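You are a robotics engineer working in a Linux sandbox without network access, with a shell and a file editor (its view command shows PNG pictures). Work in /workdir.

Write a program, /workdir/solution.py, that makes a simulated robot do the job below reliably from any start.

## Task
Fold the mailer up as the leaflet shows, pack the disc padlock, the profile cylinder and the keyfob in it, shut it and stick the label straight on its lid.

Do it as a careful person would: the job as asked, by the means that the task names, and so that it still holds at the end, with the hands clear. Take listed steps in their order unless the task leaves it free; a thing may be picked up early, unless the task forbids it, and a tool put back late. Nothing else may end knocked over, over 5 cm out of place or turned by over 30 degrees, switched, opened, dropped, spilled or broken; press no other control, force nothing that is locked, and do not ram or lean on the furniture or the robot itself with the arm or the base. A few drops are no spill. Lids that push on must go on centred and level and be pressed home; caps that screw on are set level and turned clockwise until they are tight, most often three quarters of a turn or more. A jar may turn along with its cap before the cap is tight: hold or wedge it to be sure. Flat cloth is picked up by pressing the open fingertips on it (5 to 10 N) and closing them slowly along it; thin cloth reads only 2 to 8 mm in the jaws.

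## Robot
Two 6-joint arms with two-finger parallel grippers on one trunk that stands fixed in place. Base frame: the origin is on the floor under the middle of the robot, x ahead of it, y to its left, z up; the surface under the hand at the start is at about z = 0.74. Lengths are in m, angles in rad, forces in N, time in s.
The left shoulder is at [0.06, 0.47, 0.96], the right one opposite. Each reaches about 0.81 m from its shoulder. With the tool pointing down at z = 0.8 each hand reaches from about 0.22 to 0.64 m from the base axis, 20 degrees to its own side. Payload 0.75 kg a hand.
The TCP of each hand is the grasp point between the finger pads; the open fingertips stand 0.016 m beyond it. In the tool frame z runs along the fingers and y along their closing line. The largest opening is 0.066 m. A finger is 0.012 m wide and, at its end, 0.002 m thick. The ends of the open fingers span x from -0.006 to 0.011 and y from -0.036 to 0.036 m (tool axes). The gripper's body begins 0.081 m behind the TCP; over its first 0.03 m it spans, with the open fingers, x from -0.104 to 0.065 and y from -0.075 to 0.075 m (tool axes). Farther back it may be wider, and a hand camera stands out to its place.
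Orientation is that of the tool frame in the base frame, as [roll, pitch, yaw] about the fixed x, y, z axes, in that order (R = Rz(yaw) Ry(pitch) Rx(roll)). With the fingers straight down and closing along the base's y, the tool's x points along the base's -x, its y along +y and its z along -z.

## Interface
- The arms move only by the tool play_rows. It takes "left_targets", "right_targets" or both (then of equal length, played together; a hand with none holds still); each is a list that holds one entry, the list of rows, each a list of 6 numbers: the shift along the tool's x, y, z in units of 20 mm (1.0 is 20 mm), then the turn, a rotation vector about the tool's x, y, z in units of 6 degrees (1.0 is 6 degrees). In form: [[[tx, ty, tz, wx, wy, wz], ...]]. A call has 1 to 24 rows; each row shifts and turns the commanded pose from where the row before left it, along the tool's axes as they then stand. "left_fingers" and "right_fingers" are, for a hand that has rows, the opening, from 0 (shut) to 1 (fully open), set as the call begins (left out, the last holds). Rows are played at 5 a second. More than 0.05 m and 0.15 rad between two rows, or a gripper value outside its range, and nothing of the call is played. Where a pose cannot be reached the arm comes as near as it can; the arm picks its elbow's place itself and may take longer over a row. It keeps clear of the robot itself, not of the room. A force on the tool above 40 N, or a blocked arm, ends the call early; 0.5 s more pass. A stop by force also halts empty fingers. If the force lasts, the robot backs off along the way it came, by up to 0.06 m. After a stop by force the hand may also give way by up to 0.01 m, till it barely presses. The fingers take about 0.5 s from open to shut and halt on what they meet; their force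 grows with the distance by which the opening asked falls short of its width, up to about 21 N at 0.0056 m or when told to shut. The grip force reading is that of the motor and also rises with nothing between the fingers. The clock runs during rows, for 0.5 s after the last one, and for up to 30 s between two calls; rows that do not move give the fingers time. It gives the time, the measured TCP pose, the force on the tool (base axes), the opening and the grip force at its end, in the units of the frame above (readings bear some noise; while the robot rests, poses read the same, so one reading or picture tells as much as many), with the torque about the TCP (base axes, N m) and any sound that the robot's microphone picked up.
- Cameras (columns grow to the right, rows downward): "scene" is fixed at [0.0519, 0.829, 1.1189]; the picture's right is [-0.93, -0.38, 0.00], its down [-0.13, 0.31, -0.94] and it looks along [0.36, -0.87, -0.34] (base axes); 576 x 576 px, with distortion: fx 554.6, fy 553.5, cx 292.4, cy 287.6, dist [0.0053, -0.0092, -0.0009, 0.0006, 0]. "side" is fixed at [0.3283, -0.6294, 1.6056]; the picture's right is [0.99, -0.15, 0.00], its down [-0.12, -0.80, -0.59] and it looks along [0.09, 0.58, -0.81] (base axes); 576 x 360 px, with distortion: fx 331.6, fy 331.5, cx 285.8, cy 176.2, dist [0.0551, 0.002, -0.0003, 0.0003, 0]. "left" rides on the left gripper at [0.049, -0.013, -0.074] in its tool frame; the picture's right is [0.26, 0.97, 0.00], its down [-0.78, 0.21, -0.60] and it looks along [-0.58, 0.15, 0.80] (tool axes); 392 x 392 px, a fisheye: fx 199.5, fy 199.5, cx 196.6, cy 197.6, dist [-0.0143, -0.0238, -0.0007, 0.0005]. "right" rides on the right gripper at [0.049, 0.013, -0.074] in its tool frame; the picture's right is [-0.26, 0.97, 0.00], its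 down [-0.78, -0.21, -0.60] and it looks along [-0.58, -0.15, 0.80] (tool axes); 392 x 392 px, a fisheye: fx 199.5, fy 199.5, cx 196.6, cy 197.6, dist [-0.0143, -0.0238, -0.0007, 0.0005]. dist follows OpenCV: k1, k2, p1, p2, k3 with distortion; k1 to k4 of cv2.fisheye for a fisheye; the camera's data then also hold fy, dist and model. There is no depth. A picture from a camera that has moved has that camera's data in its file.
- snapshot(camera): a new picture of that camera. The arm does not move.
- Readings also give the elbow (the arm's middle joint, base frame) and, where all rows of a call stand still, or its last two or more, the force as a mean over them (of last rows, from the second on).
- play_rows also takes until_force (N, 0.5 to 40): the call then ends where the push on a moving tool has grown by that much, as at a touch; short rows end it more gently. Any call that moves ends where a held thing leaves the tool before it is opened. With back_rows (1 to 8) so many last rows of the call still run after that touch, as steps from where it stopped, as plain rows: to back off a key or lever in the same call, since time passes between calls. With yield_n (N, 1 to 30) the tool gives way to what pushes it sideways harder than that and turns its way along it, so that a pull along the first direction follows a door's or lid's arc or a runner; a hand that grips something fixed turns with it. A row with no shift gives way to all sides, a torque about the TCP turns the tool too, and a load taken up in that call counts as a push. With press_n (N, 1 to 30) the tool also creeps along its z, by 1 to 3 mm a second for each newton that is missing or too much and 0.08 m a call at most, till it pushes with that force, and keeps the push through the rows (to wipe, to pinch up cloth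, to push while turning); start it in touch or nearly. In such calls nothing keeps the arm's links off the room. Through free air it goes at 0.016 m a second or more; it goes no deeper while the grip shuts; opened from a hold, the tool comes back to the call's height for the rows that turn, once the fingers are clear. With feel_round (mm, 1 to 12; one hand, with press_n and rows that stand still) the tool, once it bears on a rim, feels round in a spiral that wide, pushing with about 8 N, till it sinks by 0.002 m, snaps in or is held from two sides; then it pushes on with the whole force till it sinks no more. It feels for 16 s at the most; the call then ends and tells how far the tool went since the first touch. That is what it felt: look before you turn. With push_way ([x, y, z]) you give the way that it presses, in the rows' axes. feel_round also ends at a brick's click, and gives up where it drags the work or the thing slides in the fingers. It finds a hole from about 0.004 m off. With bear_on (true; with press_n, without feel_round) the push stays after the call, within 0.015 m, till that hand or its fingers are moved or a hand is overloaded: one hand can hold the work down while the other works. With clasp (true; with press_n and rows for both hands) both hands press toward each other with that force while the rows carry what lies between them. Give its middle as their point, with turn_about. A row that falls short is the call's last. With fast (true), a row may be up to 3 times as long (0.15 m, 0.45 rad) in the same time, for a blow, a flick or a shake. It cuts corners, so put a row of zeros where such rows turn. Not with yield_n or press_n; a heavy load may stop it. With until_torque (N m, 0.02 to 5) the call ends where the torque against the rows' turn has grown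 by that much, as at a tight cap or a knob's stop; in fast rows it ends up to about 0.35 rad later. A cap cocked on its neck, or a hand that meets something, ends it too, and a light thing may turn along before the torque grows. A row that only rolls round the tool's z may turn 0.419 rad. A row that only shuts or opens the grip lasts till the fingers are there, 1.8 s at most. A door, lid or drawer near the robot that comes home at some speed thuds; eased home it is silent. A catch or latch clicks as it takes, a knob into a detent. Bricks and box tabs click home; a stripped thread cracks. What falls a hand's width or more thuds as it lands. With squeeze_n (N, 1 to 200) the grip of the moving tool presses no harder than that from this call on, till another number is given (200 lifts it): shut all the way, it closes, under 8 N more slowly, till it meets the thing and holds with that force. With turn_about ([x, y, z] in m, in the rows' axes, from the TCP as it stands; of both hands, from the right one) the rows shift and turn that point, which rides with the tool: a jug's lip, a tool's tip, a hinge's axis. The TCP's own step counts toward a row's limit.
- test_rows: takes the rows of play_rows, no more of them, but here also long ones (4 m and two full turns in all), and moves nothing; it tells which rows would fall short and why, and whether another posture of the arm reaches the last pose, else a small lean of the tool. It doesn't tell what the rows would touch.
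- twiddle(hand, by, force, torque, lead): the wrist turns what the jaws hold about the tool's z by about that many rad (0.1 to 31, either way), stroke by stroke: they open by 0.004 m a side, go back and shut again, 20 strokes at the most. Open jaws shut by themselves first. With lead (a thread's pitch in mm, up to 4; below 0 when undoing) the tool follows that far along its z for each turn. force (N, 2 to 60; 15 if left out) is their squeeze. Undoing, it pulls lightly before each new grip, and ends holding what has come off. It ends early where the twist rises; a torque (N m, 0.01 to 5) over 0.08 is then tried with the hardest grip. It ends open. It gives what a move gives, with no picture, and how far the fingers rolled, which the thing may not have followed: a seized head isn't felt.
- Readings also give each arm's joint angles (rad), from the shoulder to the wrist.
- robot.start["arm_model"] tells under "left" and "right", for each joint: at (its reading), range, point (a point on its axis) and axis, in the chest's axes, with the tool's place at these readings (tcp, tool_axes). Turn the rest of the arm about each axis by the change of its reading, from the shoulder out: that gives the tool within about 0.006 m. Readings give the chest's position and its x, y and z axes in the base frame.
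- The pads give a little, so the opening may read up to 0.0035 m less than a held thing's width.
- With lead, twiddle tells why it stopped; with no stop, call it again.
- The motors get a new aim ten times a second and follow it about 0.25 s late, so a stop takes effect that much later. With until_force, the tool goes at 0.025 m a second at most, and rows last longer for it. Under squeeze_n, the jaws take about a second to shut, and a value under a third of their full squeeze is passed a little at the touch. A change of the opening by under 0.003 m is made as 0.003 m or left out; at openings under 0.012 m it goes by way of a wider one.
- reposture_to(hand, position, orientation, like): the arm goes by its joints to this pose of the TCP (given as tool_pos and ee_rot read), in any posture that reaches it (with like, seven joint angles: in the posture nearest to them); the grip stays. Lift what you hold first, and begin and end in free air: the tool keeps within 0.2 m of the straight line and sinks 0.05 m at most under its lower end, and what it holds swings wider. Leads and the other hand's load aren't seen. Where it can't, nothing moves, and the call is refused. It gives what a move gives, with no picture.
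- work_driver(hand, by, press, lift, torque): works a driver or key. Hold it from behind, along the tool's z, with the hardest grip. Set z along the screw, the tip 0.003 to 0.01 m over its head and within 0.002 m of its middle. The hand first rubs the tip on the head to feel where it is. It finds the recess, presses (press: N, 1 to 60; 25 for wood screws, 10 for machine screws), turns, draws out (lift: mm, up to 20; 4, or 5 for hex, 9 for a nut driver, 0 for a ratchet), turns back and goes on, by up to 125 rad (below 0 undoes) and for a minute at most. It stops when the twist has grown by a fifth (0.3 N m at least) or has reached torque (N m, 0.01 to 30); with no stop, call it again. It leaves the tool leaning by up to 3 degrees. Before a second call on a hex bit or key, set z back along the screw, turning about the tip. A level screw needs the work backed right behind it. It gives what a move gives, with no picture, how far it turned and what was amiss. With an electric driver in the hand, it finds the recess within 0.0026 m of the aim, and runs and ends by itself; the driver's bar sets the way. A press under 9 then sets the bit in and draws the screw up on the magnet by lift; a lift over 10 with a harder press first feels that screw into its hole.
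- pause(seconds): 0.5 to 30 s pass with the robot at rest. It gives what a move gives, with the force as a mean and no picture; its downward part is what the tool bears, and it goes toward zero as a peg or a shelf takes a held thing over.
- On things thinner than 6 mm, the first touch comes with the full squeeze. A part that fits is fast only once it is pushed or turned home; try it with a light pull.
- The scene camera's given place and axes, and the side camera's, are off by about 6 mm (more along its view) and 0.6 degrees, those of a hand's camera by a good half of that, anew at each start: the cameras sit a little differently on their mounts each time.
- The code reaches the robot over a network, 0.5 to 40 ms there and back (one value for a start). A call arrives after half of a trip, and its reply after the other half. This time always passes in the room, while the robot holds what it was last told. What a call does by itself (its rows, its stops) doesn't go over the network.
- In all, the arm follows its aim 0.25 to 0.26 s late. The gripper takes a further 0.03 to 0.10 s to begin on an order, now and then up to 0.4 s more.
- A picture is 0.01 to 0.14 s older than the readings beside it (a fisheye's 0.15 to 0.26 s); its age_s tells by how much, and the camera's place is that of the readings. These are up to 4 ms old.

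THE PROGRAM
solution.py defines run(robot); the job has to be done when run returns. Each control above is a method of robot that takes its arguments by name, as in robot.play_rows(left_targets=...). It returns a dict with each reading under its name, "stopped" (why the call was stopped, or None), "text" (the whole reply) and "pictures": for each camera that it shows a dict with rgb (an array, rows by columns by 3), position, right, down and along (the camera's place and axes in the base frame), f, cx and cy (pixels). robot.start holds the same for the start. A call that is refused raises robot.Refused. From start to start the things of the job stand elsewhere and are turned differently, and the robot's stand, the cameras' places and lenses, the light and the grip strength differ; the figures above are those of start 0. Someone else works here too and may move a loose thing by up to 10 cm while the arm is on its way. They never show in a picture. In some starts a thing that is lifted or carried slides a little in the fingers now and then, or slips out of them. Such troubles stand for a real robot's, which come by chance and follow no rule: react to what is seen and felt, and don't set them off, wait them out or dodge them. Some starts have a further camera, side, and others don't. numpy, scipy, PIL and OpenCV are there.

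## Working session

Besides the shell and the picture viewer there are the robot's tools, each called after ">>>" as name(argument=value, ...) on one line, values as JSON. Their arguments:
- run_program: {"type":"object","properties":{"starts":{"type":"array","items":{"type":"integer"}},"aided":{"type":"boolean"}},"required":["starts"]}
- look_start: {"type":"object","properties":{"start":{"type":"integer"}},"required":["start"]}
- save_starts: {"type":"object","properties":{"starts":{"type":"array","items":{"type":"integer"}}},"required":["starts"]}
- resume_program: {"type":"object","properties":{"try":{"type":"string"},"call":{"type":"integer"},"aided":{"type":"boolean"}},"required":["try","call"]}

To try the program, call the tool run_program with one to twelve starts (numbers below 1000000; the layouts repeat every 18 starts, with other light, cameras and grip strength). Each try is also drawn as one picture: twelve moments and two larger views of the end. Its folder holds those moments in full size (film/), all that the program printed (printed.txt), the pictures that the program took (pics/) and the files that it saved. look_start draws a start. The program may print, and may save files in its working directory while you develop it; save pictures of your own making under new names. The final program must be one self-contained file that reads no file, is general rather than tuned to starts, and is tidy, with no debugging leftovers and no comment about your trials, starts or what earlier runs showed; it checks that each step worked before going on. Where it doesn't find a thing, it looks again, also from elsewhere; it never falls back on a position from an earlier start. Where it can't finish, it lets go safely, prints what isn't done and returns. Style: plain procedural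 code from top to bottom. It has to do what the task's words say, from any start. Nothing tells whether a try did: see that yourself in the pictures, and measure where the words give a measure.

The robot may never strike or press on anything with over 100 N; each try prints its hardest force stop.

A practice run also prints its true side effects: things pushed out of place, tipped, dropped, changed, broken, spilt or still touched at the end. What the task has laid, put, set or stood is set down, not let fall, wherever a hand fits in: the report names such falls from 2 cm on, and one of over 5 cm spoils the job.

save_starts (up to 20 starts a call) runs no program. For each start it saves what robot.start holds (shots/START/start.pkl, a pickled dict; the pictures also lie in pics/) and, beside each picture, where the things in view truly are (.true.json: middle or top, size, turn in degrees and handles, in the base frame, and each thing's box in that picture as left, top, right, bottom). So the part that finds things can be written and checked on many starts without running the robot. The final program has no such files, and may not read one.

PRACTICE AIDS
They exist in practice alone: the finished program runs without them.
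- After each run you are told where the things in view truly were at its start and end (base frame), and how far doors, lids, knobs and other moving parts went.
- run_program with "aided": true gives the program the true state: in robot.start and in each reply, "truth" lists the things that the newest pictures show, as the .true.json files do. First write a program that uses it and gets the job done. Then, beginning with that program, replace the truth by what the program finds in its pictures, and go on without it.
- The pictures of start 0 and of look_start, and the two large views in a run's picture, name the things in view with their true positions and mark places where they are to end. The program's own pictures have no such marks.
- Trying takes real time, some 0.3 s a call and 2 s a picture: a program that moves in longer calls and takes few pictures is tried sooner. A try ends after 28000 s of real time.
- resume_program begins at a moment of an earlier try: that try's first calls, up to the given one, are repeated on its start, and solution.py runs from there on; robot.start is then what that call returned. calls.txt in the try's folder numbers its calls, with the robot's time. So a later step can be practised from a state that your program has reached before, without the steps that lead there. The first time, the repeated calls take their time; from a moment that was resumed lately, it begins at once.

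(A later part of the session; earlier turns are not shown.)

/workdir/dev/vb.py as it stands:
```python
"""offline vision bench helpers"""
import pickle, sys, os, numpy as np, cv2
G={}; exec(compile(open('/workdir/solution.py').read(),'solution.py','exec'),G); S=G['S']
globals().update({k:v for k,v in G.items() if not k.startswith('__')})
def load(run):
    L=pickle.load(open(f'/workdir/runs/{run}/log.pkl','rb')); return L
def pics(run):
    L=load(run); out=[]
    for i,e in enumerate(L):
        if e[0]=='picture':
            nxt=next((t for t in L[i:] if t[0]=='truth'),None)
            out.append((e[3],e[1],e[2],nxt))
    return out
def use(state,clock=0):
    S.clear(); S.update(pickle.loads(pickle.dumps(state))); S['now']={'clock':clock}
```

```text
start 35: the program ran to its end; ended at 1384 s after 1054 calls; force stops 0; side effects: none; picture: runs/090_start35/film.png
truly, at the start (base frame, m): mailer middle [0.284, 0.097, 0.741], turned -123.0 degrees; disc padlock middle [0.458, 0.31, 0.749], turned -139.0 degrees; mailer inside top [0.287, 0.095, 0.743], turned -123.0 degrees; profile cylinder middle [0.618, 0.405, 0.748], turned 127.0 degrees; keyfob middle [0.623, 0.213, 0.748], turned 121.0 degrees; label middle [0.517, -0.266, 0.815], turned -94.0 degrees; mailer left inner wall middle [0.397, 0.274, 0.741], turned to 0.0 degrees (shut 90.0, open 0.0); mailer left wall top middle [0.377, 0.244, 0.741], turned to 0.0 degrees (shut 90.0, open 0.0); mailer left front ear middle [0.274, 0.255, 0.741], turned to -0.0 degrees (shut 90.0, open 0.0); mailer left outer wall middle [0.358, 0.213, 0.741], turned to 0.0 degrees (shut 90.0, open 0.0); mailer right back ear middle [0.294, -0.06, 0.741], turned to 0.0 degrees (shut 90.0, open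 0.0); mailer right outer wall middle [0.21, -0.018, 0.741], turned to 0.0 degrees (shut 90.0, open 0.0); mailer right wall top middle [0.19, -0.049, 0.741], turned to 0.0 degrees (shut 90.0, open 0.0); mailer back wall middle [0.364, 0.046, 0.741], turned to -0.0 degrees (shut 90.0, open 0.0); mailer left back ear middle [0.431, 0.154, 0.741], turned to 0.0 degrees (shut 90.0, open 0.0); mailer right lid wing middle [0.38, -0.103, 0.741], turned to 0.0 degrees (shut 90.0, open 0.0)
truly, at the end (base frame, m): mailer middle [0.395, 0.085, 0.741], turned -85.0 degrees; disc padlock middle [0.393, 0.083, 0.752], turned 98.0 degrees; mailer inside top [0.399, 0.086, 0.743], turned -85.0 degrees; profile cylinder middle [0.398, 0.027, 0.751], turned 6.0 degrees; keyfob middle [0.39, 0.141, 0.751], turned 3.0 degrees; label middle [0.397, 0.064, 0.808], turned -85.0 degrees; mailer left wall top middle [0.386, 0.185, 0.808], turned to 91.4 degrees (shut 90.0, open 0.0); mailer lid middle [0.396, 0.085, 0.806], turned to 91.5 degrees (shut 90.0, open 0.0); mailer left lid wing middle [0.388, 0.176, 0.781], turned to 93.6 degrees (shut 90.0, open 0.0); mailer left inner wall middle [0.387, 0.181, 0.775], turned to 88.0 degrees (shut 90.0, open 0.0); mailer left outer wall middle [0.386, 0.188, 0.775], turned to 89.6 degrees (shut 90.0, open 0.0); mailer left front ear middle [0.352, 0.182, 0.774], turned to 89.5 degrees (shut 90.0, open 0.0); mailer right wall top middle [0.405, -0.014, 0.808], turned to 91.7 degrees (shut 90.0, open 0.0); mailer left back ear middle [0.42, 0.188, 0.773], turned to 89.6 degrees (shut 90.0, open 0.0); mailer back wall middle [0.456, 0.091, 0.775], turned to 90.7 degrees (shut 90.0, open 0.0); mailer front wall middle [0.334, 0.08, 0.775],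 turned to 89.4 degrees (shut 90.0, open 0.0)
truly, parts that move: mailer left inner wall turns from 90 (shut) to 0 (open) degrees: 0 at the start, 0 to 110.2 on the way, 88 at the end; mailer left wall top turns from 90 (shut) to 0 (open) degrees: 0 at the start, -0.1 to 98.9 on the way, 91.4 at the end; mailer left front ear turns from 90 (shut) to 0 (open) degrees: -0 at the start, -40.8 to 161.4 on the way, 89.5 at the end; mailer left outer wall turns from 90 (shut) to 0 (open) degrees: 0 at the start, -0.1 to 90.4 on the way, 89.6 at the end; mailer right back ear turns from 90 (shut) to 0 (open) degrees: 0 at the start, -16.4 to 162.3 on the way, 89.6 at the end; mailer right outer wall turns from 90 (shut) to 0 (open) degrees: 0 at the start, -5.2 to 90.4 on the way, 89.6 at the end; mailer right wall top turns from 90 (shut) to 0 (open) degrees: 0 at the start, -0.1 to 98.9 on the way, 91.7 at the end; mailer back wall turns from 90 (shut) to 0 (open) degrees: -0 at the start, -0 to 91.1 on the way, 90.7 at the end
time 1384.1 retries []

start 36: the program ran to its end; ended at 1425 s after 1071 calls; force stops 0; side effects: none; picture: runs/090_start36/film.png
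truly, at the start (base frame, m): mailer middle [0.303, -0.057, 0.741], turned -99.0 degrees; disc padlock middle [0.339, 0.296, 0.749], turned 136.0 degrees; mailer inside top [0.307, -0.058, 0.743], turned -99.0 degrees; profile cylinder middle [0.463, 0.396, 0.748], turned 71.0 degrees; keyfob middle [0.546, 0.232, 0.748], turned -11.0 degrees; label middle [0.437, -0.392, 0.815], turned -122.0 degrees; mailer front wall middle [0.209, -0.043, 0.741], turned to 0.0 degrees (shut 90.0, open 0.0); mailer back wall middle [0.397, -0.071, 0.741], turned to -0.0 degrees (shut 90.0, open 0.0); mailer left inner wall middle [0.335, 0.151, 0.741], turned to 0.0 degrees (shut 90.0, open 0.0); mailer left outer wall middle [0.324, 0.078, 0.741], turned to 0.0 degrees (shut 90.0, open 0.0); mailer right outer wall middle [0.282, -0.192, 0.741], turned to 0.0 degrees (shut 90.0, open 0.0); mailer left wall top middle [0.329, 0.115, 0.741], turned to 0.0 degrees (shut 90.0, open 0.0); mailer left front ear middle [0.23, 0.083, 0.741], turned to -0.0 degrees (shut 90.0, open 0.0); mailer right front ear middle [0.191, -0.169, 0.741], turned to -0.0 degrees (shut 90.0, open 0.0); mailer left back ear middle [0.415, 0.055, 0.741], turned to 0.0 degrees (shut 90.0, open 0.0); mailer right back ear middle [0.376, -0.197, 0.741], turned to 0.0 degrees (shut 90.0, open 0.0)
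truly, at the end (base frame, m): mailer middle [0.401, 0.084, 0.741], turned -87.0 degrees; disc padlock middle [0.403, 0.083, 0.752], turned -86.0 degrees; mailer inside top [0.405, 0.084, 0.743], turned -87.0 degrees; profile cylinder middle [0.404, 0.027, 0.751], turned -176.0 degrees; keyfob middle [0.399, 0.142, 0.751], turned -177.0 degrees; label middle [0.402, 0.063, 0.808], turned -88.0 degrees; mailer left wall top middle [0.396, 0.184, 0.808], turned to 91.4 degrees (shut 90.0, open 0.0); mailer lid middle [0.402, 0.084, 0.806], turned to 91.5 degrees (shut 90.0, open 0.0); mailer left lid wing middle [0.398, 0.173, 0.781], turned to 96.8 degrees (shut 90.0, open 0.0); mailer left inner wall middle [0.397, 0.18, 0.775], turned to 88.0 degrees (shut 90.0, open 0.0); mailer left outer wall middle [0.396, 0.187, 0.775], turned to 89.6 degrees (shut 90.0, open 0.0); mailer left back ear middle [0.43, 0.185, 0.773], turned to 89.6 degrees (shut 90.0, open 0.0); mailer left front ear middle [0.362, 0.182, 0.774], turned to 89.5 degrees (shut 90.0, open 0.0); mailer right wall top middle [0.407, -0.016, 0.808], turned to 92.1 degrees (shut 90.0, open 0.0); mailer back wall middle [0.462, 0.087, 0.775], turned to 90.7 degrees (shut 90.0, open 0.0); mailer front wall middle [0.34, 0.081, 0.775], turned to 89.4 degrees (shut 90.0, open 0.0)
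truly, parts that move: mailer front wall turns from 90 (shut) to 0 (open) degrees: 0 at the start, 0 to 92.2 on the way, 89.4 at the end; mailer back wall turns from 90 (shut) to 0 (open) degrees: -0 at the start, -0 to 91.1 on the way, 90.7 at the end; mailer left inner wall turns from 90 (shut) to 0 (open) degrees: 0 at the start, 0 to 110.9 on the way, 88 at the end; mailer left outer wall turns from 90 (shut) to 0 (open) degrees: 0 at the start, -0.1 to 90.5 on the way, 89.6 at the end; mailer right outer wall turns from 90 (shut) to 0 (open) degrees: 0 at the start, -4.3 to 90.4 on the way, 89.6 at the end; mailer left wall top turns from 90 (shut) to 0 (open) degrees: 0 at the start, 0 to 98 on the way, 91.4 at the end; mailer left front ear turns from 90 (shut) to 0 (open) degrees: -0 at the start, -40.6 to 167.2 on the way, 89.5 at the end; mailer right front ear turns from 90 (shut) to 0 (open) degrees: -0 at the start, -12.5 to 164.1 on the way, 89.5 at the end
time 1425.0 retries []

start 37: the program ran to its end; ended at 127 s after 92 calls; force stops 0; side effects: none; picture: runs/090_start37/film.png
truly, at the start (base frame, m): mailer middle [0.328, 0.007, 0.741], turned -119.0 degrees; disc padlock middle [0.646, 0.17, 0.749], turned 54.0 degrees; mailer inside top [0.332, 0.005, 0.743], turned -119.0 degrees; profile cylinder middle [0.367, 0.352, 0.748], turned 133.0 degrees; keyfob middle [0.605, 0.354, 0.748], turned -87.0 degrees; label middle [0.628, -0.393, 0.815], turned -56.0 degrees; mailer left inner wall middle [0.429, 0.191, 0.741], turned to 0.0 degrees (shut 90.0, open 0.0); mailer left front ear middle [0.307, 0.164, 0.741], turned to -0.0 degrees (shut 90.0, open 0.0); mailer left wall top middle [0.411, 0.16, 0.741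], turned to 0.0 degrees (shut 90.0, open 0.0); mailer left outer wall middle [0.394, 0.127, 0.741], turned to 0.0 degrees (shut 90.0, open 0.0); mailer back wall middle [0.412, -0.039, 0.741], turned to -0.0 degrees (shut 90.0, open 0.0); mailer right back ear middle [0.35, -0.15, 0.741], turned to 0.0 degrees (shut 90.0, open 0.0); mailer right outer wall middle [0.263, -0.114, 0.741], turned to 0.0 degrees (shut 90.0, open 0.0); mailer right wall top middle [0.245, -0.146, 0.741], turned to 0.0 degrees (shut 90.0, open 0.0); mailer lid middle [0.494, -0.083, 0.741], turned to -0.0 degrees (shut 90.0, open 0.0); mailer front wall middle [0.245, 0.052, 0.741], turned to 0.0 degrees (shut 90.0, open 0.0)
truly, at the end (base frame, m): mailer middle [0.328, 0.007, 0.741], turned -119.0 degrees; disc padlock middle [0.647, 0.09, 0.749], turned 53.0 degrees; mailer inside top [0.332, 0.005, 0.743], turned -119.0 degrees; profile cylinder middle [0.468, 0.48, 0.748], turned 180.0 degrees; keyfob middle [0.605, 0.354, 0.748], turned -87.0 degrees; label middle [0.628, -0.393, 0.815], turned -56.0 degrees; mailer right lid wing middle [0.439, -0.186, 0.741], turned to 0.0 degrees (shut 90.0, open 0.0); mailer right back ear middle [0.35, -0.15, 0.741], turned to 0.0 degrees (shut 90.0, open 0.0); mailer right inner wall middle [0.228, -0.178, 0.741], turned to 0.0 degrees (shut 90.0, open 0.0); mailer right wall top middle [0.245, -0.146, 0.741], turned to 0.0 degrees (shut 90.0, open 0.0); mailer right outer wall middle [0.263, -0.114, 0.741], turned to 0.0 degrees (shut 90.0, open 0.0); mailer lid middle [0.494, -0.083, 0.741], turned to -0.0 degrees (shut 90.0, open 0.0); label feeder middle [0.65, -0.379, 0.777], turned -56.0 degrees; mailer back wall middle [0.412, -0.039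, 0.741], turned to -0.0 degrees (shut 90.0, open 0.0); mailer tuck flap middle [0.573, -0.126, 0.741], turned to -0.0 degrees (shut 90.0, open 0.0); mailer left inner wall middle [0.429, 0.191, 0.741], turned to 0.0 degrees (shut 90.0, open 0.0)
truly, parts that move: mailer left inner wall turns from 90 (shut) to 0 (open) degrees: 0 at the start, 0 to 0 on the way, 0 at the end; mailer left front ear turns from 90 (shut) to 0 (open) degrees: -0 at the start, -0 to -0 on the way, -0 at the end; mailer left wall top turns from 90 (shut) to 0 (open) degrees: 0 at the start, 0 to 0 on the way, 0 at the end; mailer left outer wall turns from 90 (shut) to 0 (open) degrees: 0 at the start, 0 to 0 on the way, 0 at the end; mailer back wall turns from 90 (shut) to 0 (open) degrees: -0 at the start, -0 to -0 on the way, -0 at the end; mailer right back ear turns from 90 (shut) to 0 (open) degrees: 0 at the start, 0 to 0 on the way, 0 at the end; mailer right outer wall turns from 90 (shut) to 0 (open) degrees: 0 at the start, 0 to 0 on the way, 0 at the end; mailer right wall top turns from 90 (shut) to 0 (open) degrees: 0 at the start, 0 to 0 on the way, 0 at the end
Stopped at clearing room to fold: the disc padlock lies out of reach. Not done: clearing room to fold, squaring the blank up, raising the back wall, sliding the blank forward, folding the left back ear, folding the right back ear, raising the front wall, folding the left front ear, folding the right front ear, lifting the left side, rolling the left side in, lifting the right side, rolling the right side in, packing the profile cylinder, packing the keyfob, packing the disc padlock, folding the right wing, folding the left wing, shutting the lid, sticking the label on.
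time 127.3 retries []

start 38: the program ran to its end; ended at 1419 s after 1071 calls; force stops 0; side effects: none; picture: runs/090_start38/film.png
truly, at the start (base frame, m): mailer middle [0.292, -0.008, 0.741], turned -63.0 degrees; disc padlock middle [0.585, 0.332, 0.749], turned 41.0 degrees; mailer inside top [0.296, -0.007, 0.743], turned -63.0 degrees; profile cylinder middle [0.442, 0.353, 0.748], turned 134.0 degrees; keyfob middle [0.493, 0.261, 0.748], turned -22.0 degrees; label middle [0.567, -0.322, 0.815], turned -121.0 degrees; mailer right outer wall middle [0.355, -0.13, 0.741], turned to 0.0 degrees (shut 90.0, open 0.0); mailer back wall middle [0.377, 0.035, 0.741], turned to -0.0 degrees (shut 90.0, open 0.0); mailer right back ear middle [0.434, -0.079, 0.741], turned to 0.0 degrees (shut 90.0, open 0.0); mailer left lid wing middle [0.407, 0.182, 0.741], turned to 0.0 degrees (shut 90.0, open 0.0); mailer right wall top middle [0.372, -0.163, 0.741], turned to 0.0 degrees (shut 90.0, open 0.0); mailer left back ear middle [0.317, 0.148, 0.741], turned to 0.0 degrees (shut 90.0, open 0.0); mailer front wall middle [0.208, -0.052, 0.741], turned to 0.0 degrees (shut 90.0, open 0.0); mailer right front ear middle [0.267, -0.165, 0.741], turned to -0.0 degrees (shut 90.0, open 0.0); mailer right inner wall middle [0.388, -0.195, 0.741], turned to 0.0 degrees (shut 90.0, open 0.0); mailer right lid wing middle [0.514, -0.026, 0.741], turned to 0.0 degrees (shut 90.0, open 0.0)
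truly, at the end (base frame, m): mailer middle [0.387, 0.089, 0.741], turned -88.0 degrees; disc padlock middle [0.384, 0.087, 0.752], turned -88.0 degrees; mailer inside top [0.391, 0.089, 0.743], turned -88.0 degrees; profile cylinder middle [0.388, 0.031, 0.751], turned 3.0 degrees; keyfob middle [0.381, 0.146, 0.751], turned -176.0 degrees; label middle [0.388, 0.069, 0.808], turned -88.0 degrees; mailer left wall top middle [0.383, 0.189, 0.808], turned to 91.1 degrees (shut 90.0, open 0.0); mailer lid middle [0.387, 0.089, 0.806], turned to 91.5 degrees (shut 90.0, open 0.0); mailer left lid wing middle [0.385, 0.178, 0.781], turned to 95.5 degrees (shut 90.0, open 0.0); mailer left inner wall middle [0.383, 0.185, 0.775], turned to 88.3 degrees (shut 90.0, open 0.0); mailer left outer wall middle [0.383, 0.192, 0.775], turned to 89.6 degrees (shut 90.0, open 0.0); mailer left front ear middle [0.349, 0.187, 0.774], turned to 89.5 degrees (shut 90.0, open 0.0); mailer left back ear middle [0.417, 0.19, 0.773], turned to 89.6 degrees (shut 90.0, open 0.0); mailer right wall top middle [0.39, -0.011, 0.808], turned to 91.2 degrees (shut 90.0, open 0.0); mailer back wall middle [0.448, 0.091, 0.775], turned to 90.7 degrees (shut 90.0, open 0.0); mailer front wall middle [0.325, 0.086, 0.775], turned to 89.4 degrees (shut 90.0, open 0.0)
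truly, parts that move: mailer right outer wall turns from 90 (shut) to 0 (open) degrees: 0 at the start, -5.9 to 90.4 on the way, 89.6 at the end; mailer back wall turns from 90 (shut) to 0 (open) degrees: -0 at the start, -0 to 91.1 on the way, 90.7 at the end; mailer right back ear turns from 90 (shut) to 0 (open) degrees: 0 at the start, -17.7 to 162.2 on the way, 89.6 at the end; mailer left lid wing turns from 90 (shut) to 0 (open) degrees: 0 at the start, -26.8 to 160.2 on the way, 95.5 at the end; mailer right wall top turns from 90 (shut) to 0 (open) degrees: 0 at the start, -0.3 to 98.1 on the way, 91.2 at the end; mailer left back ear turns from 90 (shut) to 0 (open) degrees: 0 at the start, -17.7 to 162.1 on the way, 89.6 at the end; mailer front wall turns from 90 (shut) to 0 (open) degrees: 0 at the start, 0 to 92.2 on the way, 89.4 at the end; mailer right front ear turns from 90 (shut) to 0 (open) degrees: -0 at the start, -24 to 164 on the way, 89.5 at the end
time 1418.8 retries []

start 40: the program ran to its end; ended at 1262 s after 943 calls; force stops 0; side effects: none; picture: runs/090_start40/film.png
truly, at the start (base frame, m): mailer middle [0.271, 0.143, 0.741], turned -100.0 degrees; disc padlock middle [0.396, 0.331, 0.749], turned 36.0 degrees; mailer inside top [0.275, 0.143, 0.743], turned -100.0 degrees; profile cylinder middle [0.435, 0.479, 0.748], turned 145.0 degrees; keyfob middle [0.555, 0.42, 0.748], turned 130.0 degrees; label middle [0.465, -0.29, 0.815], turned -71.0 degrees; mailer right outer wall middle [0.247, 0.008, 0.741], turned to 0.0 degrees (shut 90.0, open 0.0); mailer right back ear middle [0.34, 0.001, 0.741], turned to 0.0 degrees (shut 90.0, open 0.0); mailer right wall top middle [0.24, -0.028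, 0.741], turned to 0.0 degrees (shut 90.0, open 0.0); mailer right inner wall middle [0.234, -0.064, 0.741], turned to 0.0 degrees (shut 90.0, open 0.0); mailer right front ear middle [0.156, 0.034, 0.741], turned to -0.0 degrees (shut 90.0, open 0.0); mailer back wall middle [0.365, 0.126, 0.741], turned to -0.0 degrees (shut 90.0, open 0.0); mailer right lid wing middle [0.436, -0.005, 0.741], turned to 0.0 degrees (shut 90.0, open 0.0); mailer left inner wall middle [0.308, 0.35, 0.741], turned to 0.0 degrees (shut 90.0, open 0.0); mailer front wall middle [0.178, 0.16, 0.741], turned to 0.0 degrees (shut 90.0, open 0.0); mailer lid middle [0.456, 0.11, 0.741], turned to -0.0 degrees (shut 90.0, open 0.0)
truly, at the end (base frame, m): mailer middle [0.39, 0.09, 0.741], turned -88.0 degrees; disc padlock middle [0.394, 0.091, 0.752], turned -83.0 degrees; mailer inside top [0.394, 0.09, 0.743], turned -88.0 degrees; profile cylinder middle [0.397, 0.033, 0.751], turned 2.0 degrees; keyfob middle [0.39, 0.149, 0.751], turned 0.0 degrees; label middle [0.465, -0.29, 0.815], turned -71.0 degrees; mailer left lid wing middle [0.448, 0.209, 0.869], turned to 2.0 degrees (shut 90.0, open 0.0); mailer tuck flap middle [0.455, 0.092, 0.958], turned to 1.0 degrees (shut 90.0, open 0.0); mailer right lid wing middle [0.432, 0.003, 0.87], turned to 98.3 degrees (shut 90.0, open 0.0); mailer left wall top middle [0.387, 0.19, 0.808], turned to 91.0 degrees (shut 90.0, open 0.0); mailer right wall top middle [0.394, -0.011, 0.808], turned to 93.0 degrees (shut 90.0, open 0.0); mailer lid middle [0.454, 0.092, 0.868], turned to -0.9 degrees (shut 90.0, open 0.0); mailer left outer wall middle [0.387, 0.193, 0.775], turned to 89.6 degrees (shut 90.0, open 0.0); mailer left front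 ear middle [0.352, 0.188, 0.774], turned to 89.5 degrees (shut 90.0, open 0.0); mailer left inner wall middle [0.387, 0.186, 0.775], turned to 88.4 degrees (shut 90.0, open 0.0); mailer right outer wall middle [0.394, -0.014, 0.775], turned to 89.6 degrees (shut 90.0, open 0.0)
truly, parts that move: mailer right outer wall turns from 90 (shut) to 0 (open) degrees: 0 at the start, -3.5 to 90.4 on the way, 89.6 at the end; mailer right back ear turns from 90 (shut) to 0 (open) degrees: 0 at the start, -19.7 to 162.5 on the way, 89.6 at the end; mailer right wall top turns from 90 (shut) to 0 (open) degrees: 0 at the start, -0.1 to 98.1 on the way, 93 at the end; mailer right inner wall turns from 90 (shut) to 0 (open) degrees: 0 at the start, 0 to 108.4 on the way, 86.3 at the end; mailer right front ear turns from 90 (shut) to 0 (open) degrees: -0 at the start, -12.3 to 163.1 on the way, 89.5 at the end; mailer back wall turns from 90 (shut) to 0 (open) degrees: -0 at the start, -0 to 91.1 on the way, 89.7 at the end; mailer right lid wing turns from 90 (shut) to 0 (open) degrees: 0 at the start, 0 to 164.8 on the way, 98.3 at the end; mailer left inner wall turns from 90 (shut) to 0 (open) degrees: 0 at the start, 0 to 110.8 on the way, 88.4 at the end
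Stopped at folding the right wing: it did not work. Not done: folding the right wing, folding the left wing, shutting the lid, sticking the label on.
time 1262.2 retries ['right wing', 'right wing', 'right wing', 'right wing']

start 42: the program ran to its end; ended at 1415 s after 1068 calls; force stops 0; side effects: none; picture: runs/090_start42/film.png
truly, at the start (base frame, m): mailer middle [0.272, -0.008, 0.741], turned -106.0 degrees; disc padlock middle [0.369, 0.318, 0.749], turned -1.0 degrees; mailer inside top [0.276, -0.009, 0.743], turned -106.0 degrees; profile cylinder middle [0.604, 0.251, 0.748], turned -83.0 degrees; keyfob middle [0.487, 0.142, 0.748], turned -140.0 degrees; label middle [0.53, -0.336, 0.815], turned -102.0 degrees; mailer right back ear middle [0.326, -0.157, 0.741], turned to 0.0 degrees (shut 90.0, open 0.0); mailer back wall middle [0.363, -0.035, 0.741], turned to -0.0 degrees (shut 90.0, open 0.0); mailer right outer wall middle [0.233, -0.14, 0.741], turned to 0.0 degrees (shut 90.0, open 0.0); mailer right lid wing middle [0.421, -0.174, 0.741], turned to 0.0 degrees (shut 90.0, open 0.0); mailer right wall top middle [0.223, -0.175, 0.741], turned to 0.0 degrees (shut 90.0, open 0.0); mailer left wall top middle [0.321, 0.159, 0.741], turned to 0.0 degrees (shut 90.0, open 0.0); mailer lid middle [0.453, -0.061, 0.741], turned to -0.0 degrees (shut 90.0, open 0.0); mailer left inner wall middle [0.331, 0.194, 0.741], turned to 0.0 degrees (shut 90.0, open 0.0); mailer left outer wall middle [0.31, 0.123, 0.741], turned to 0.0 degrees (shut 90.0, open 0.0); mailer right inner wall middle [0.213, -0.21, 0.741], turned to 0.0 degrees (shut 90.0, open 0.0)
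truly, at the end (base frame, m): mailer middle [0.403, 0.088, 0.741], turned -86.0 degrees; disc padlock middle [0.406, 0.086, 0.752], turned -87.0 degrees; mailer inside top [0.407, 0.088, 0.743], turned -86.0 degrees; profile cylinder middle [0.409, 0.03, 0.751], turned -175.0 degrees; keyfob middle [0.4, 0.143, 0.751], turned 1.0 degrees; label middle [0.405, 0.066, 0.808], turned -86.0 degrees; mailer left wall top middle [0.396, 0.187, 0.808], turned to 92.0 degrees (shut 90.0, open 0.0); mailer lid middle [0.404, 0.088, 0.806], turned to 91.5 degrees (shut 90.0, open 0.0); mailer left lid wing middle [0.398, 0.177, 0.781], turned to 96.6 degrees (shut 90.0, open 0.0); mailer left inner wall middle [0.396, 0.184, 0.775], turned to 87.4 degrees (shut 90.0, open 0.0); mailer left outer wall middle [0.396, 0.191, 0.775], turned to 89.6 degrees (shut 90.0, open 0.0); mailer left back ear middle [0.429, 0.19, 0.773], turned to 89.6 degrees (shut 90.0, open 0.0); mailer left front ear middle [0.362, 0.185, 0.774], turned to 89.5 degrees (shut 90.0, open 0.0); mailer right wall top middle [0.41, -0.012, 0.808], turned to 93.3 degrees (shut 90.0, open 0.0); mailer back wall middle [0.464, 0.092, 0.775], turned to 90.7 degrees (shut 90.0, open 0.0); mailer front wall middle [0.341, 0.083, 0.775], turned to 89.4 degrees (shut 90.0, open 0.0)
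truly, parts that move: mailer right back ear turns from 90 (shut) to 0 (open) degrees: 0 at the start, -17.4 to 163.7 on the way, 89.6 at the end; mailer back wall turns from 90 (shut) to 0 (open) degrees: -0 at the start, -0 to 91.1 on the way, 90.7 at the end; mailer right outer wall turns from 90 (shut) to 0 (open) degrees: 0 at the start, -1.9 to 90.4 on the way, 89.6 at the end; mailer right lid wing turns from 90 (shut) to 0 (open) degrees: 0 at the start, 0 to 165.7 on the way, 95.8 at the end; mailer right wall top turns from 90 (shut) to 0 (open) degrees: 0 at the start, -0.1 to 98.6 on the way, 93.3 at the end; mailer left wall top turns from 90 (shut) to 0 (open) degrees: 0 at the start, 0 to 97.8 on the way, 92 at the end; mailer lid turns from 90 (shut) to 0 (open) degrees: -0 at the start, -11.8 to 91.5 on the way, 91.5 at the end; mailer left inner wall turns from 90 (shut) to 0 (open) degrees: 0 at the start, -0.1 to 110.6 on the way, 87.4 at the end
time 1414.5 retries []
```

```bash
cd /workdir/runs; for s in 25 37; do echo "== $s"; grep -v share 090_start$s/notes.txt | cut -c1-220; done; echo == 31; grep " pick \| survey \| packed \|== step 1[456]\|== step 1 " 090_start31/notes.txt | cut -c1-250; echo == 40; awk '/== step 17 /,0' 090_start40/notes.txt | sed -E 's/ (LBE|LFE|RBE|RFE|LOW|LWT|LIW|ROW|RWT|RIW|front)=-?[0-9]+//g; s/ tilt 0//; s/ +/ /g' | cut -c1-150 | head -40
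```

```text
== 25
    0 == step 0 finding the blank
   36 == step 1 clearing room to fold
   59 survey {'disc padlock': array([0.6]), 'profile cylinder': array([0.725, 0.411, 0.296, 0.524]), 'keyfob': array([0.772, 0.587, 0.251, 1.71 ])}
   70 pick profile cylinder 0.74 [0.411 0.296 0.524] [0.413 0.292 0.559] 8
   91 pick keyfob 0.9 [0.587 0.251 1.71 ] [0.589 0.25  1.71 ] 8
  125 survey {'disc padlock': array([0.6])}
  143 survey {'disc padlock': array([0.6])}
  160 survey {'disc padlock': array([0.6])}
  177 survey {'disc padlock': array([0.6])}
  194 survey {'disc padlock': array([0.6])}
  200 end
== 37
    0 == step 0 finding the blank
   36 == step 1 clearing room to fold
   59 survey {'disc padlock': array([0.719, 0.64 , 0.171, 2.513]), 'profile cylinder': array([0.732, 0.358, 0.352, 2.339]), 'keyfob': array([0.792, 0.598, 0.356, 4.782])}
   70 pick profile cylinder 0.72 [0.358 0.352 2.339] [0.358 0.353 2.339] 8
   93 pick disc padlock 0.74 [0.64  0.171 2.513] [0.639 0.171 2.548] -24
  120 survey {'disc padlock': array([0.712, 0.642, 0.091, 2.478])}
  127 end
== 31
   36 == step 1 clearing room to fold
   58 survey {'disc padlock': array([0.6]), 'profile cylinder': array([0.7  , 0.485, 0.278, 1.361]), 'keyfob': array([0.75 , 0.612, 0.18 , 1.536])}
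   69 pick profile cylinder 0.69 [0.485 0.278 1.361] [0.486 0.278 1.361] 8
   94 pick keyfob 0.84 [0.612 0.18  1.536] [0.613 0.181 1.536] 0
  128 survey {'disc padlock': array([0.6])}
  145 survey {'disc padlock': array([0.603, 0.244, 0.348, 3.386])}
  152 pick disc padlock 0.85 [0.244 0.348 3.386] [0.244 0.349 3.386] 8
 1018 == step 14 packing the profile cylinder
 1031 pick profile cylinder 0.83 [0.52 0.44 0.  ] [0.52  0.441 0.   ] 8
 1053 packed profile cylinder 0.54 [  3. -56.   0.]
 1053 == step 15 packing the keyfob
 1062 pick keyfob 0.89 [0.44 0.52 0.  ] [0.439 0.519 3.176] 8
 1085 packed keyfob 0.84 [ 3. 54.  0.]
 1085 == step 16 packing the disc padlock
 1094 pick disc padlock 0.81 [0.32 0.52 0.  ] [0.319 0.519 3.142] 8
 1118 survey {'disc padlock': array([0.6])}
 1136 survey {'disc padlock': array([0.6])}
 1153 survey {'disc padlock': array([0.6])}
 1171 survey {'disc padlock': array([0.6])}
 1188 survey {'disc padlock': array([0.601, 0.249, 0.528, 3.211])}
== 40
 1063 == step 17 folding the right wing
 1119 share right 0.78 fit036 [0.393 0.088 0.039] 29/54
 1119 share right 0.82 fit037 [0.393 0.088 0.038] 0/0
 1119 share right 0.82 fit038 [0.393 0.088 0.038] RW=18 3/3
 1119 share right 0.76 fit039 [0.393 0.088 0.038] RW=36 7/32
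 1119 share right 0.78 fit040 [0.393 0.088 0.039] RW=54 25/54
 1119 share right 0.78 fit041 [0.393 0.088 0.039] RW=72 28/54
 1119 share right 0.78 fit042 [0.393 0.088 0.039] RW=90 30/54
 1130 share left 0.83 fit043 [0.393 0.091 0.033] 0/0
 1130 est right wing 3/20 back=90 lid=3 RW=16
 1130 TRUE (-3 -1 0) LW=2 RW=98
 1186 share right 0.79 fit044 [0.393 0.088 0.039] 28/54
 1186 share right 0.85 fit045 [0.393 0.087 0.038] 0/0
 1186 share right 0.84 fit046 [0.393 0.087 0.038] RW=18 4/4
 1186 share right 0.8 fit047 [0.393 0.087 0.038] RW=36 4/21
 1186 share right 0.78 fit048 [0.393 0.087 0.038] RW=54 27/54
 1186 share right 0.78 fit049 [0.393 0.088 0.039] RW=72 28/54
 1186 share right 0.78 fit050 [0.393 0.088 0.039] RW=90 28/54
 1197 share left 0.9 fit051 [0.393 0.091 0.034] 0/0
 1197 est right wing 19/19 back=96 lid=5 LW=3 RW=33
 1197 TRUE (-3 -1 0) LW=2 RW=98
 1215 share right 0.67 fit052 [0.393 0.087 0.037] 13/58
 1215 share right 0.82 fit053 [0.393 0.087 0.037] 0/3
 1215 share right 0.77 fit054 [0.393 0.087 0.037] RW=18 8/32
 1215 share right 0.69 fit055 [0.393 0.087 0.037] RW=36 7/55
 1215 share right 0.73 fit056 [0.394 0.087 0.036] RW=54 7/53
 1215 share right 0.71 fit057 [0.393 0.087 0.036] RW=72 12/54
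 1215 share right 0.71 fit058 [0.394 0.087 0.037] RW=90 12/58
 1226 share left 0.83 fit059 [0.394 0.091 0.034] 0/0
 1226 est right wing 0/21 back=98 lid=5 RW=2
 1226 TRUE (-4 -1 0) LW=2 RW=98
 1244 share right 0.8 fit060 [0.393 0.087 0.041] 6/20
 1244 share right 0.82 fit061 [0.393 0.087 0.041] 2/7
 1244 share right 0.68 fit062 [0.393 0.087 0.041] RW=18 9/58
 1244 share right 0.68 fit063 [0.393 0.087 0.042] RW=36 10/58
 1244 share right 0.7 fit064 [0.392 0.088 0.043] RW=54 18/58
 1244 share right 0.69 fit065 [0.393 0.087 0.041] RW=72 10/54
 1244 share right 0.68 fit066 [0.393 0.087 0.04 ] RW=90 11/57
 1254 share left 0.78 fit067 [0.393 0.091 0.033] 0/0
 1254 est right wing 2/16 back=104 lid=17 LW=-11 RW=-17
```

```bash
cd /workdir/dev; cat at.py mont.py pk.py pm.py | head -90; cd ../runs/090_start40; python3 - <<'E'
import cv2,numpy as np
im=[cv2.imread('fit%03d.jpg'%k) for k in (36,38,43,52)]
cv2.imwrite('/workdir/v/a.png',cv2.resize(np.vstack([np.hstack(im[:2]),np.hstack(im[2:])]),None,fx=0.8,fy=0.8,interpolation=cv2.INTER_AREA))
E
```

```text
"""at.py RUN t0 t1 [size]: montage of the program's pictures taken between these robot times"""
import sys,glob,re,os,subprocess
d=glob.glob('/workdir/runs/'+sys.argv[1]+'*')[0]; t0,t1=map(float,sys.argv[2:4])
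times=[float(l.split()[1]) for l in open(d+'/calls.txt') if 'snapshot' in l]
files=sorted((f for f in glob.glob(d+'/pics/*.png') if not os.path.basename(f).startswith('000')),key=lambda f:int(os.path.basename(f).split('_')[0]))
times=times[len(times)-len(files):]
sel=[f for f,t in zip(files,times) if t0<=t<=t1]; print(len(files),len(times),[os.path.basename(f) for f in sel])
subprocess.run(['python3','/workdir/dev/mont.py','/workdir/v/a.png',str(min(3,len(sel))),sys.argv[4] if sys.argv[4:] else '500']+sel)
import sys,cv2,numpy as np,glob
# mont.py OUT COLS SIZE files...
out,cols,size=sys.argv[1],int(sys.argv[2]),int(sys.argv[3]); ims=[]
for f in sys.argv[4:]:
    im=cv2.imread(f); s=size/im.shape[1]; im=cv2.resize(im,None,fx=s,fy=s,interpolation=cv2.INTER_AREA if s<1 else cv2.INTER_CUBIC)
    cv2.putText(im,f.split('/')[-1][:-4],(3,14),0,0.5,(0,255,255),1); ims.append(im)
h=max(i.shape[0] for i in ims); ims=[cv2.copyMakeBorder(i,0,h-i.shape[0],0,size-i.shape[1],0) for i in ims]
while len(ims)%cols: ims.append(ims[0]*0)
cv2.imwrite(out,np.vstack([np.hstack(ims[i:i+cols]) for i in range(0,len(ims),cols)]))
from vb import *
import util, sys
run=sys.argv[1]; k=int(run.split('start')[1])%18; th=util.truth(k)
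ims=[]
for t,p,st,_ in pics(run):
    if float(sys.argv[2])<t<float(sys.argv[3]) and p['hand']=='left':
        use(st); cam=camera_of(p)
        im=cv2.resize(p['rgb'][:,:,::-1],None,fx=2,fy=2,interpolation=cv2.INTER_CUBIC)
        for n in ITEMS:
            c=np.array(th[n]['centre']); 
            if n[0]=='d': o=np.array([[np.cos(a)*.0286,np.sin(a)*.0286,0.009] for a in np.linspace(0,6.28,40)])
            else:
                sz=np.array(th[n]['size']); o=np.array([[x,y,0.5] for x,y in ((-.5,-.5),(.5,-.5),(.5,.5),(-.5,.5))])*sz@rot('z',th[n]['yaw']).T
            for u in pixels(p,cam,c+o): cv2.circle(im,(int(u[0]*2+1),int(u[1]*2+1)),1,(0,0,255),-1)
        print(t,cam[:3,3].round(3),p['q'].round(2)); ims.append(im[100:600,140:640])
print({n:(th[n]['centre'],th[n]['size'],th[n]['yaw']) for n in ITEMS}, S['x'][:9])
while len(ims)%3: ims.append(ims[0]*0)
cv2.imwrite('../v/a.png',np.vstack([np.hstack(ims[i:i+3]) for i in range(0,len(ims),3)]))
from vb import *
st=pickle.load(open('/workdir/runs/085_start19/ck_1.pkl','rb'))[1]; use(st)
xs=np.arange(0.30,0.63,0.04); ys=np.arange(0.36,0.61,0.04)
for lean in (8,24,0,-8,-16,-24):
    print('lean',lean)
    for x in xs:
        print(' %.2f'%x, '  '.join(''.join('#' if within_reach(placed(rot('z',h)@rot('y',lean)@DOWN,np.array([x,y,TABLE+0.004]))) else '.' for h in (-90,-45,0,45,90))+('o' if out_of_the_way(x,y-0.045) else ' ') for y in ys))
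```

View /workdir/v/a.png

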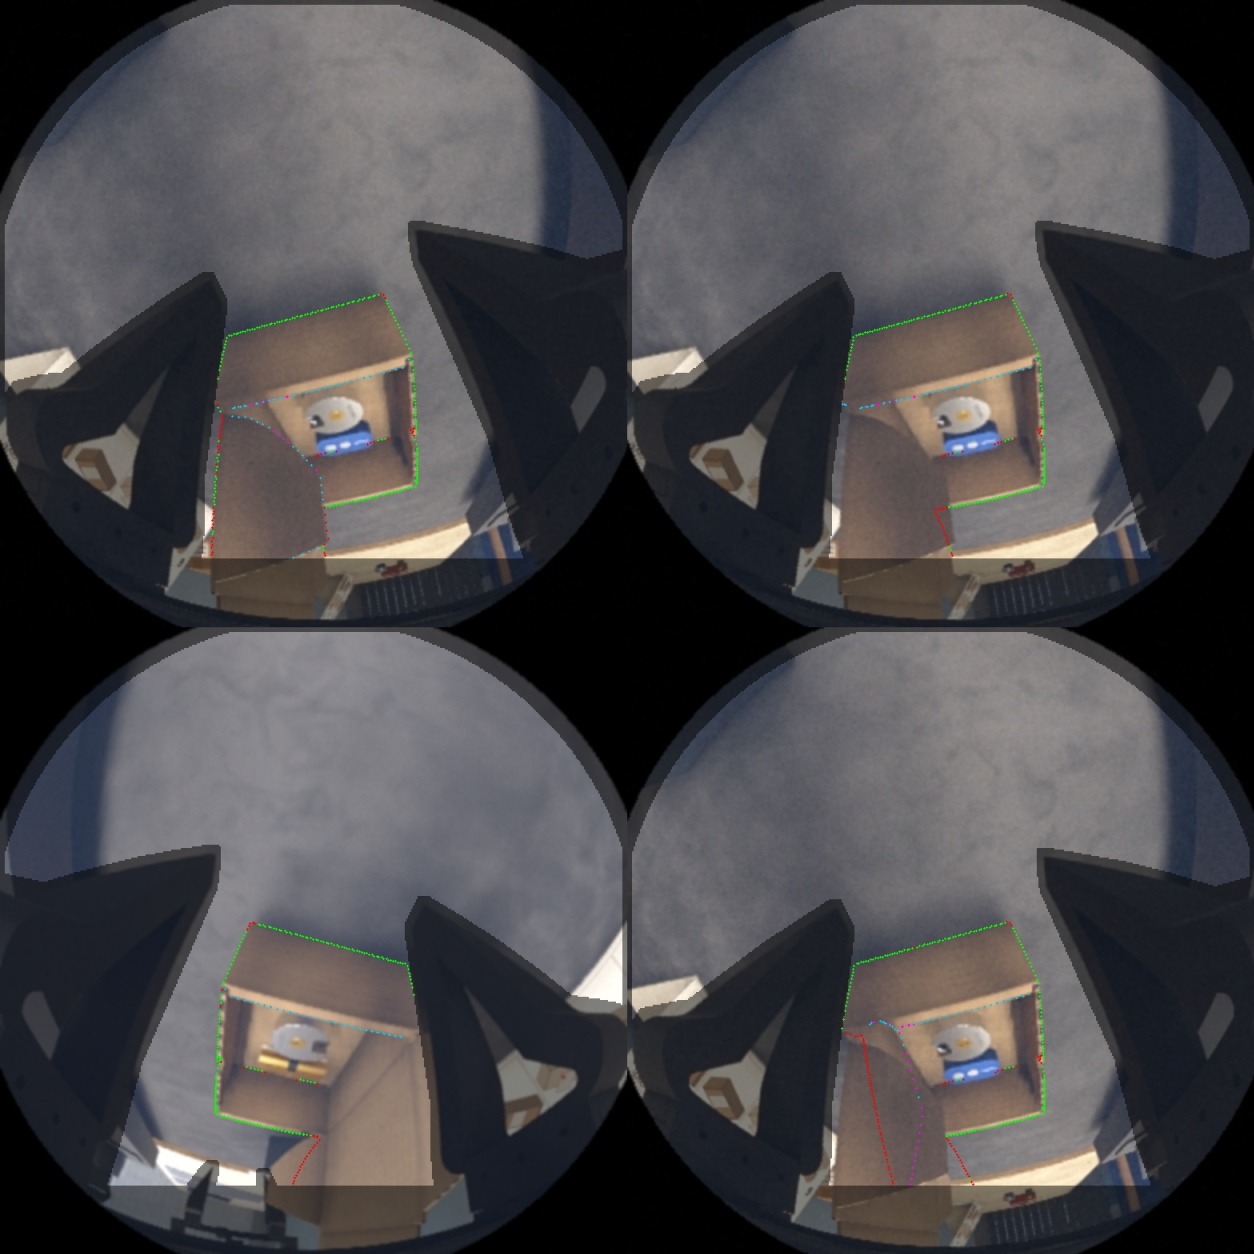

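```bash
cd /workdir/runs; python3 - <<'E'
import glob,re,collections
D=collections.defaultdict(list)
for d in sorted(glob.glob('084_*')+glob.glob('085_*')+glob.glob('090_*')):
    step=None; first=False; cur=[]
    for l in open(d+'/notes.txt'):
        m=re.search(r'== step (\d+)',l)
        if m: step=int(m.group(1)); cur=[]; continue
        m=re.search(r'share (\w+) ([\d.]+) fit\d+ \[.*\] (.*?) ?(\d+)/(\d+)$',l.strip())
        if m and not m.group(3): cur.append((float(m.group(2)),int(m.group(4)),int(m.group(5))))
        m=re.search(r'est ([a-z ]+) (\d+)/(\d+)',l)
        if m and cur:
            D[step].append((d[1:3]+':'+d.split('start')[1],cur[-2:] if step!=19 else cur[-1:],int(m.group(2)),int(m.group(3)))); cur=[]
for s,v in sorted(D.items()):
    r=sorted((c[0][1]/max(1,c[0][2]),n,c[0][2],c[0][0]) for n,c,a,b in v)
    t=sorted((a/max(1,b),n,b) for n,c,a,b in v)
    print(s,'first pic:',' '.join('%.2f(%s,n%d)'%x[:3] for x in r[:4]),'med %.2f n%d'%(r[len(r)//2][0],r[len(r)//2][2]),'share min %.2f'%min(x[3] for x in r),'| both:',' '.join('%.2f(%s)'%x[:2] for x in t[:3]))
E
```

```text
3 first pic: 0.79(85:12,n42) 0.85(85:15,n39) 0.85(85:14,n40) 0.86(85:22,n37) med 0.93 n40 share min 0.81 | both: 0.79(85:12) 0.82(85:19) 0.84(85:14)
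5 first pic: 0.00(85:13,n0) 0.00(85:22,n0) 0.00(90:29,n0) 0.56(85:24,n27) med 0.68 n28 share min 0.89 | both: 0.74(85:13) 0.77(85:14) 0.78(85:12)
6 first pic: 0.70(90:32,n27) 0.74(85:15,n27) 0.77(84:5,n30) 0.80(85:16,n30) med 0.84 n31 share min 0.85 | both: 0.83(85:15) 0.87(90:32) 0.87(84:5)
7 first pic: 0.77(90:40,n118) 0.77(85:13,n115) 0.78(85:24,n118) 0.78(90:42,n120) med 0.82 n120 share min 0.84 | both: 0.78(85:14) 0.80(85:13) 0.82(84:7)
8 first pic: 0.69(85:24,n39) 0.69(90:32,n39) 0.72(85:19,n39) 0.72(90:40,n39) med 0.82 n39 share min 0.87 | both: 0.77(85:24) 0.78(85:19) 0.78(90:32)
9 first pic: 0.67(85:16,n39) 0.69(84:0,n39) 0.74(85:15,n38) 0.74(85:17,n38) med 0.90 n39 share min 0.81 | both: 0.77(84:0) 0.78(85:15) 0.80(85:16)
10 first pic: 0.91(85:3,n56) 0.92(90:38,n59) 0.92(85:16,n62) 0.94(90:40,n63) med 0.98 n59 share min 0.79 | both: 0.72(90:42) 0.73(85:19) 0.74(84:0)
11 first pic: 0.50(85:22,n113) 0.55(85:22,n115) 0.57(85:22,n100) 0.58(85:22,n99) med 0.83 n121 share min 0.70 | both: 0.50(85:22) 0.54(85:22) 0.77(85:22)
12 first pic: 0.72(85:17,n76) 0.75(85:20,n77) 0.87(84:0,n75) 0.87(85:19,n75) med 0.97 n59 share min 0.82 | both: 0.84(85:17) 0.86(85:20) 0.88(90:40)
13 first pic: 0.76(90:40,n122) 0.78(90:42,n113) 0.79(85:16,n122) 0.79(90:38,n122) med 0.87 n125 share min 0.89 | both: 0.84(90:40) 0.86(90:42) 0.86(90:38)
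17 first pic: 0.00(90:40,n0) 0.00(90:40,n0) 0.00(90:40,n3) 0.29(90:40,n7) med 0.77 n57 share min 0.82 | both: 0.00(90:40) 0.12(90:40) 0.15(90:40)
18 first pic: 0.70(85:12,n63) 0.73(85:24,n56) 0.75(84:7,n51) 0.75(90:35,n57) med 0.83 n53 share min 0.80 | both: 0.74(85:24) 0.75(85:12) 0.76(90:42)
19 first pic: 0.00(84:0,n0) 0.00(84:10,n0) 0.00(84:5,n0) 0.00(84:7,n0) med 0.93 n74 share min 0.90 | both: 0.00(84:0) 0.00(84:0) 0.00(84:10)
```

```bash
cd /workdir/dev; cat vb.py | head -30; python3 at.py 090_start25 36 145 400 | cut -c1-300
```

```text
"""offline vision bench helpers"""
import pickle, sys, os, numpy as np, cv2
G={}; exec(compile(open('/workdir/solution.py').read(),'solution.py','exec'),G); S=G['S']
globals().update({k:v for k,v in G.items() if not k.startswith('__')})
def load(run):
    L=pickle.load(open(f'/workdir/runs/{run}/log.pkl','rb')); return L
def pics(run):
    L=load(run); out=[]
    for i,e in enumerate(L):
        if e[0]=='picture':
            nxt=next((t for t in L[i:] if t[0]=='truth'),None)
            out.append((e[3],e[1],e[2],nxt))
    return out
def use(state,clock=0):
    S.clear(); S.update(pickle.loads(pickle.dumps(state))); S['now']={'clock':clock}
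30 30 ['036_left.png', '042_left.png', '048_left.png', '057_left.png', '078_left.png', '099_left.png', '105_left.png', '110_left.png', '116_left.png', '122_left.png', '128_left.png']
```

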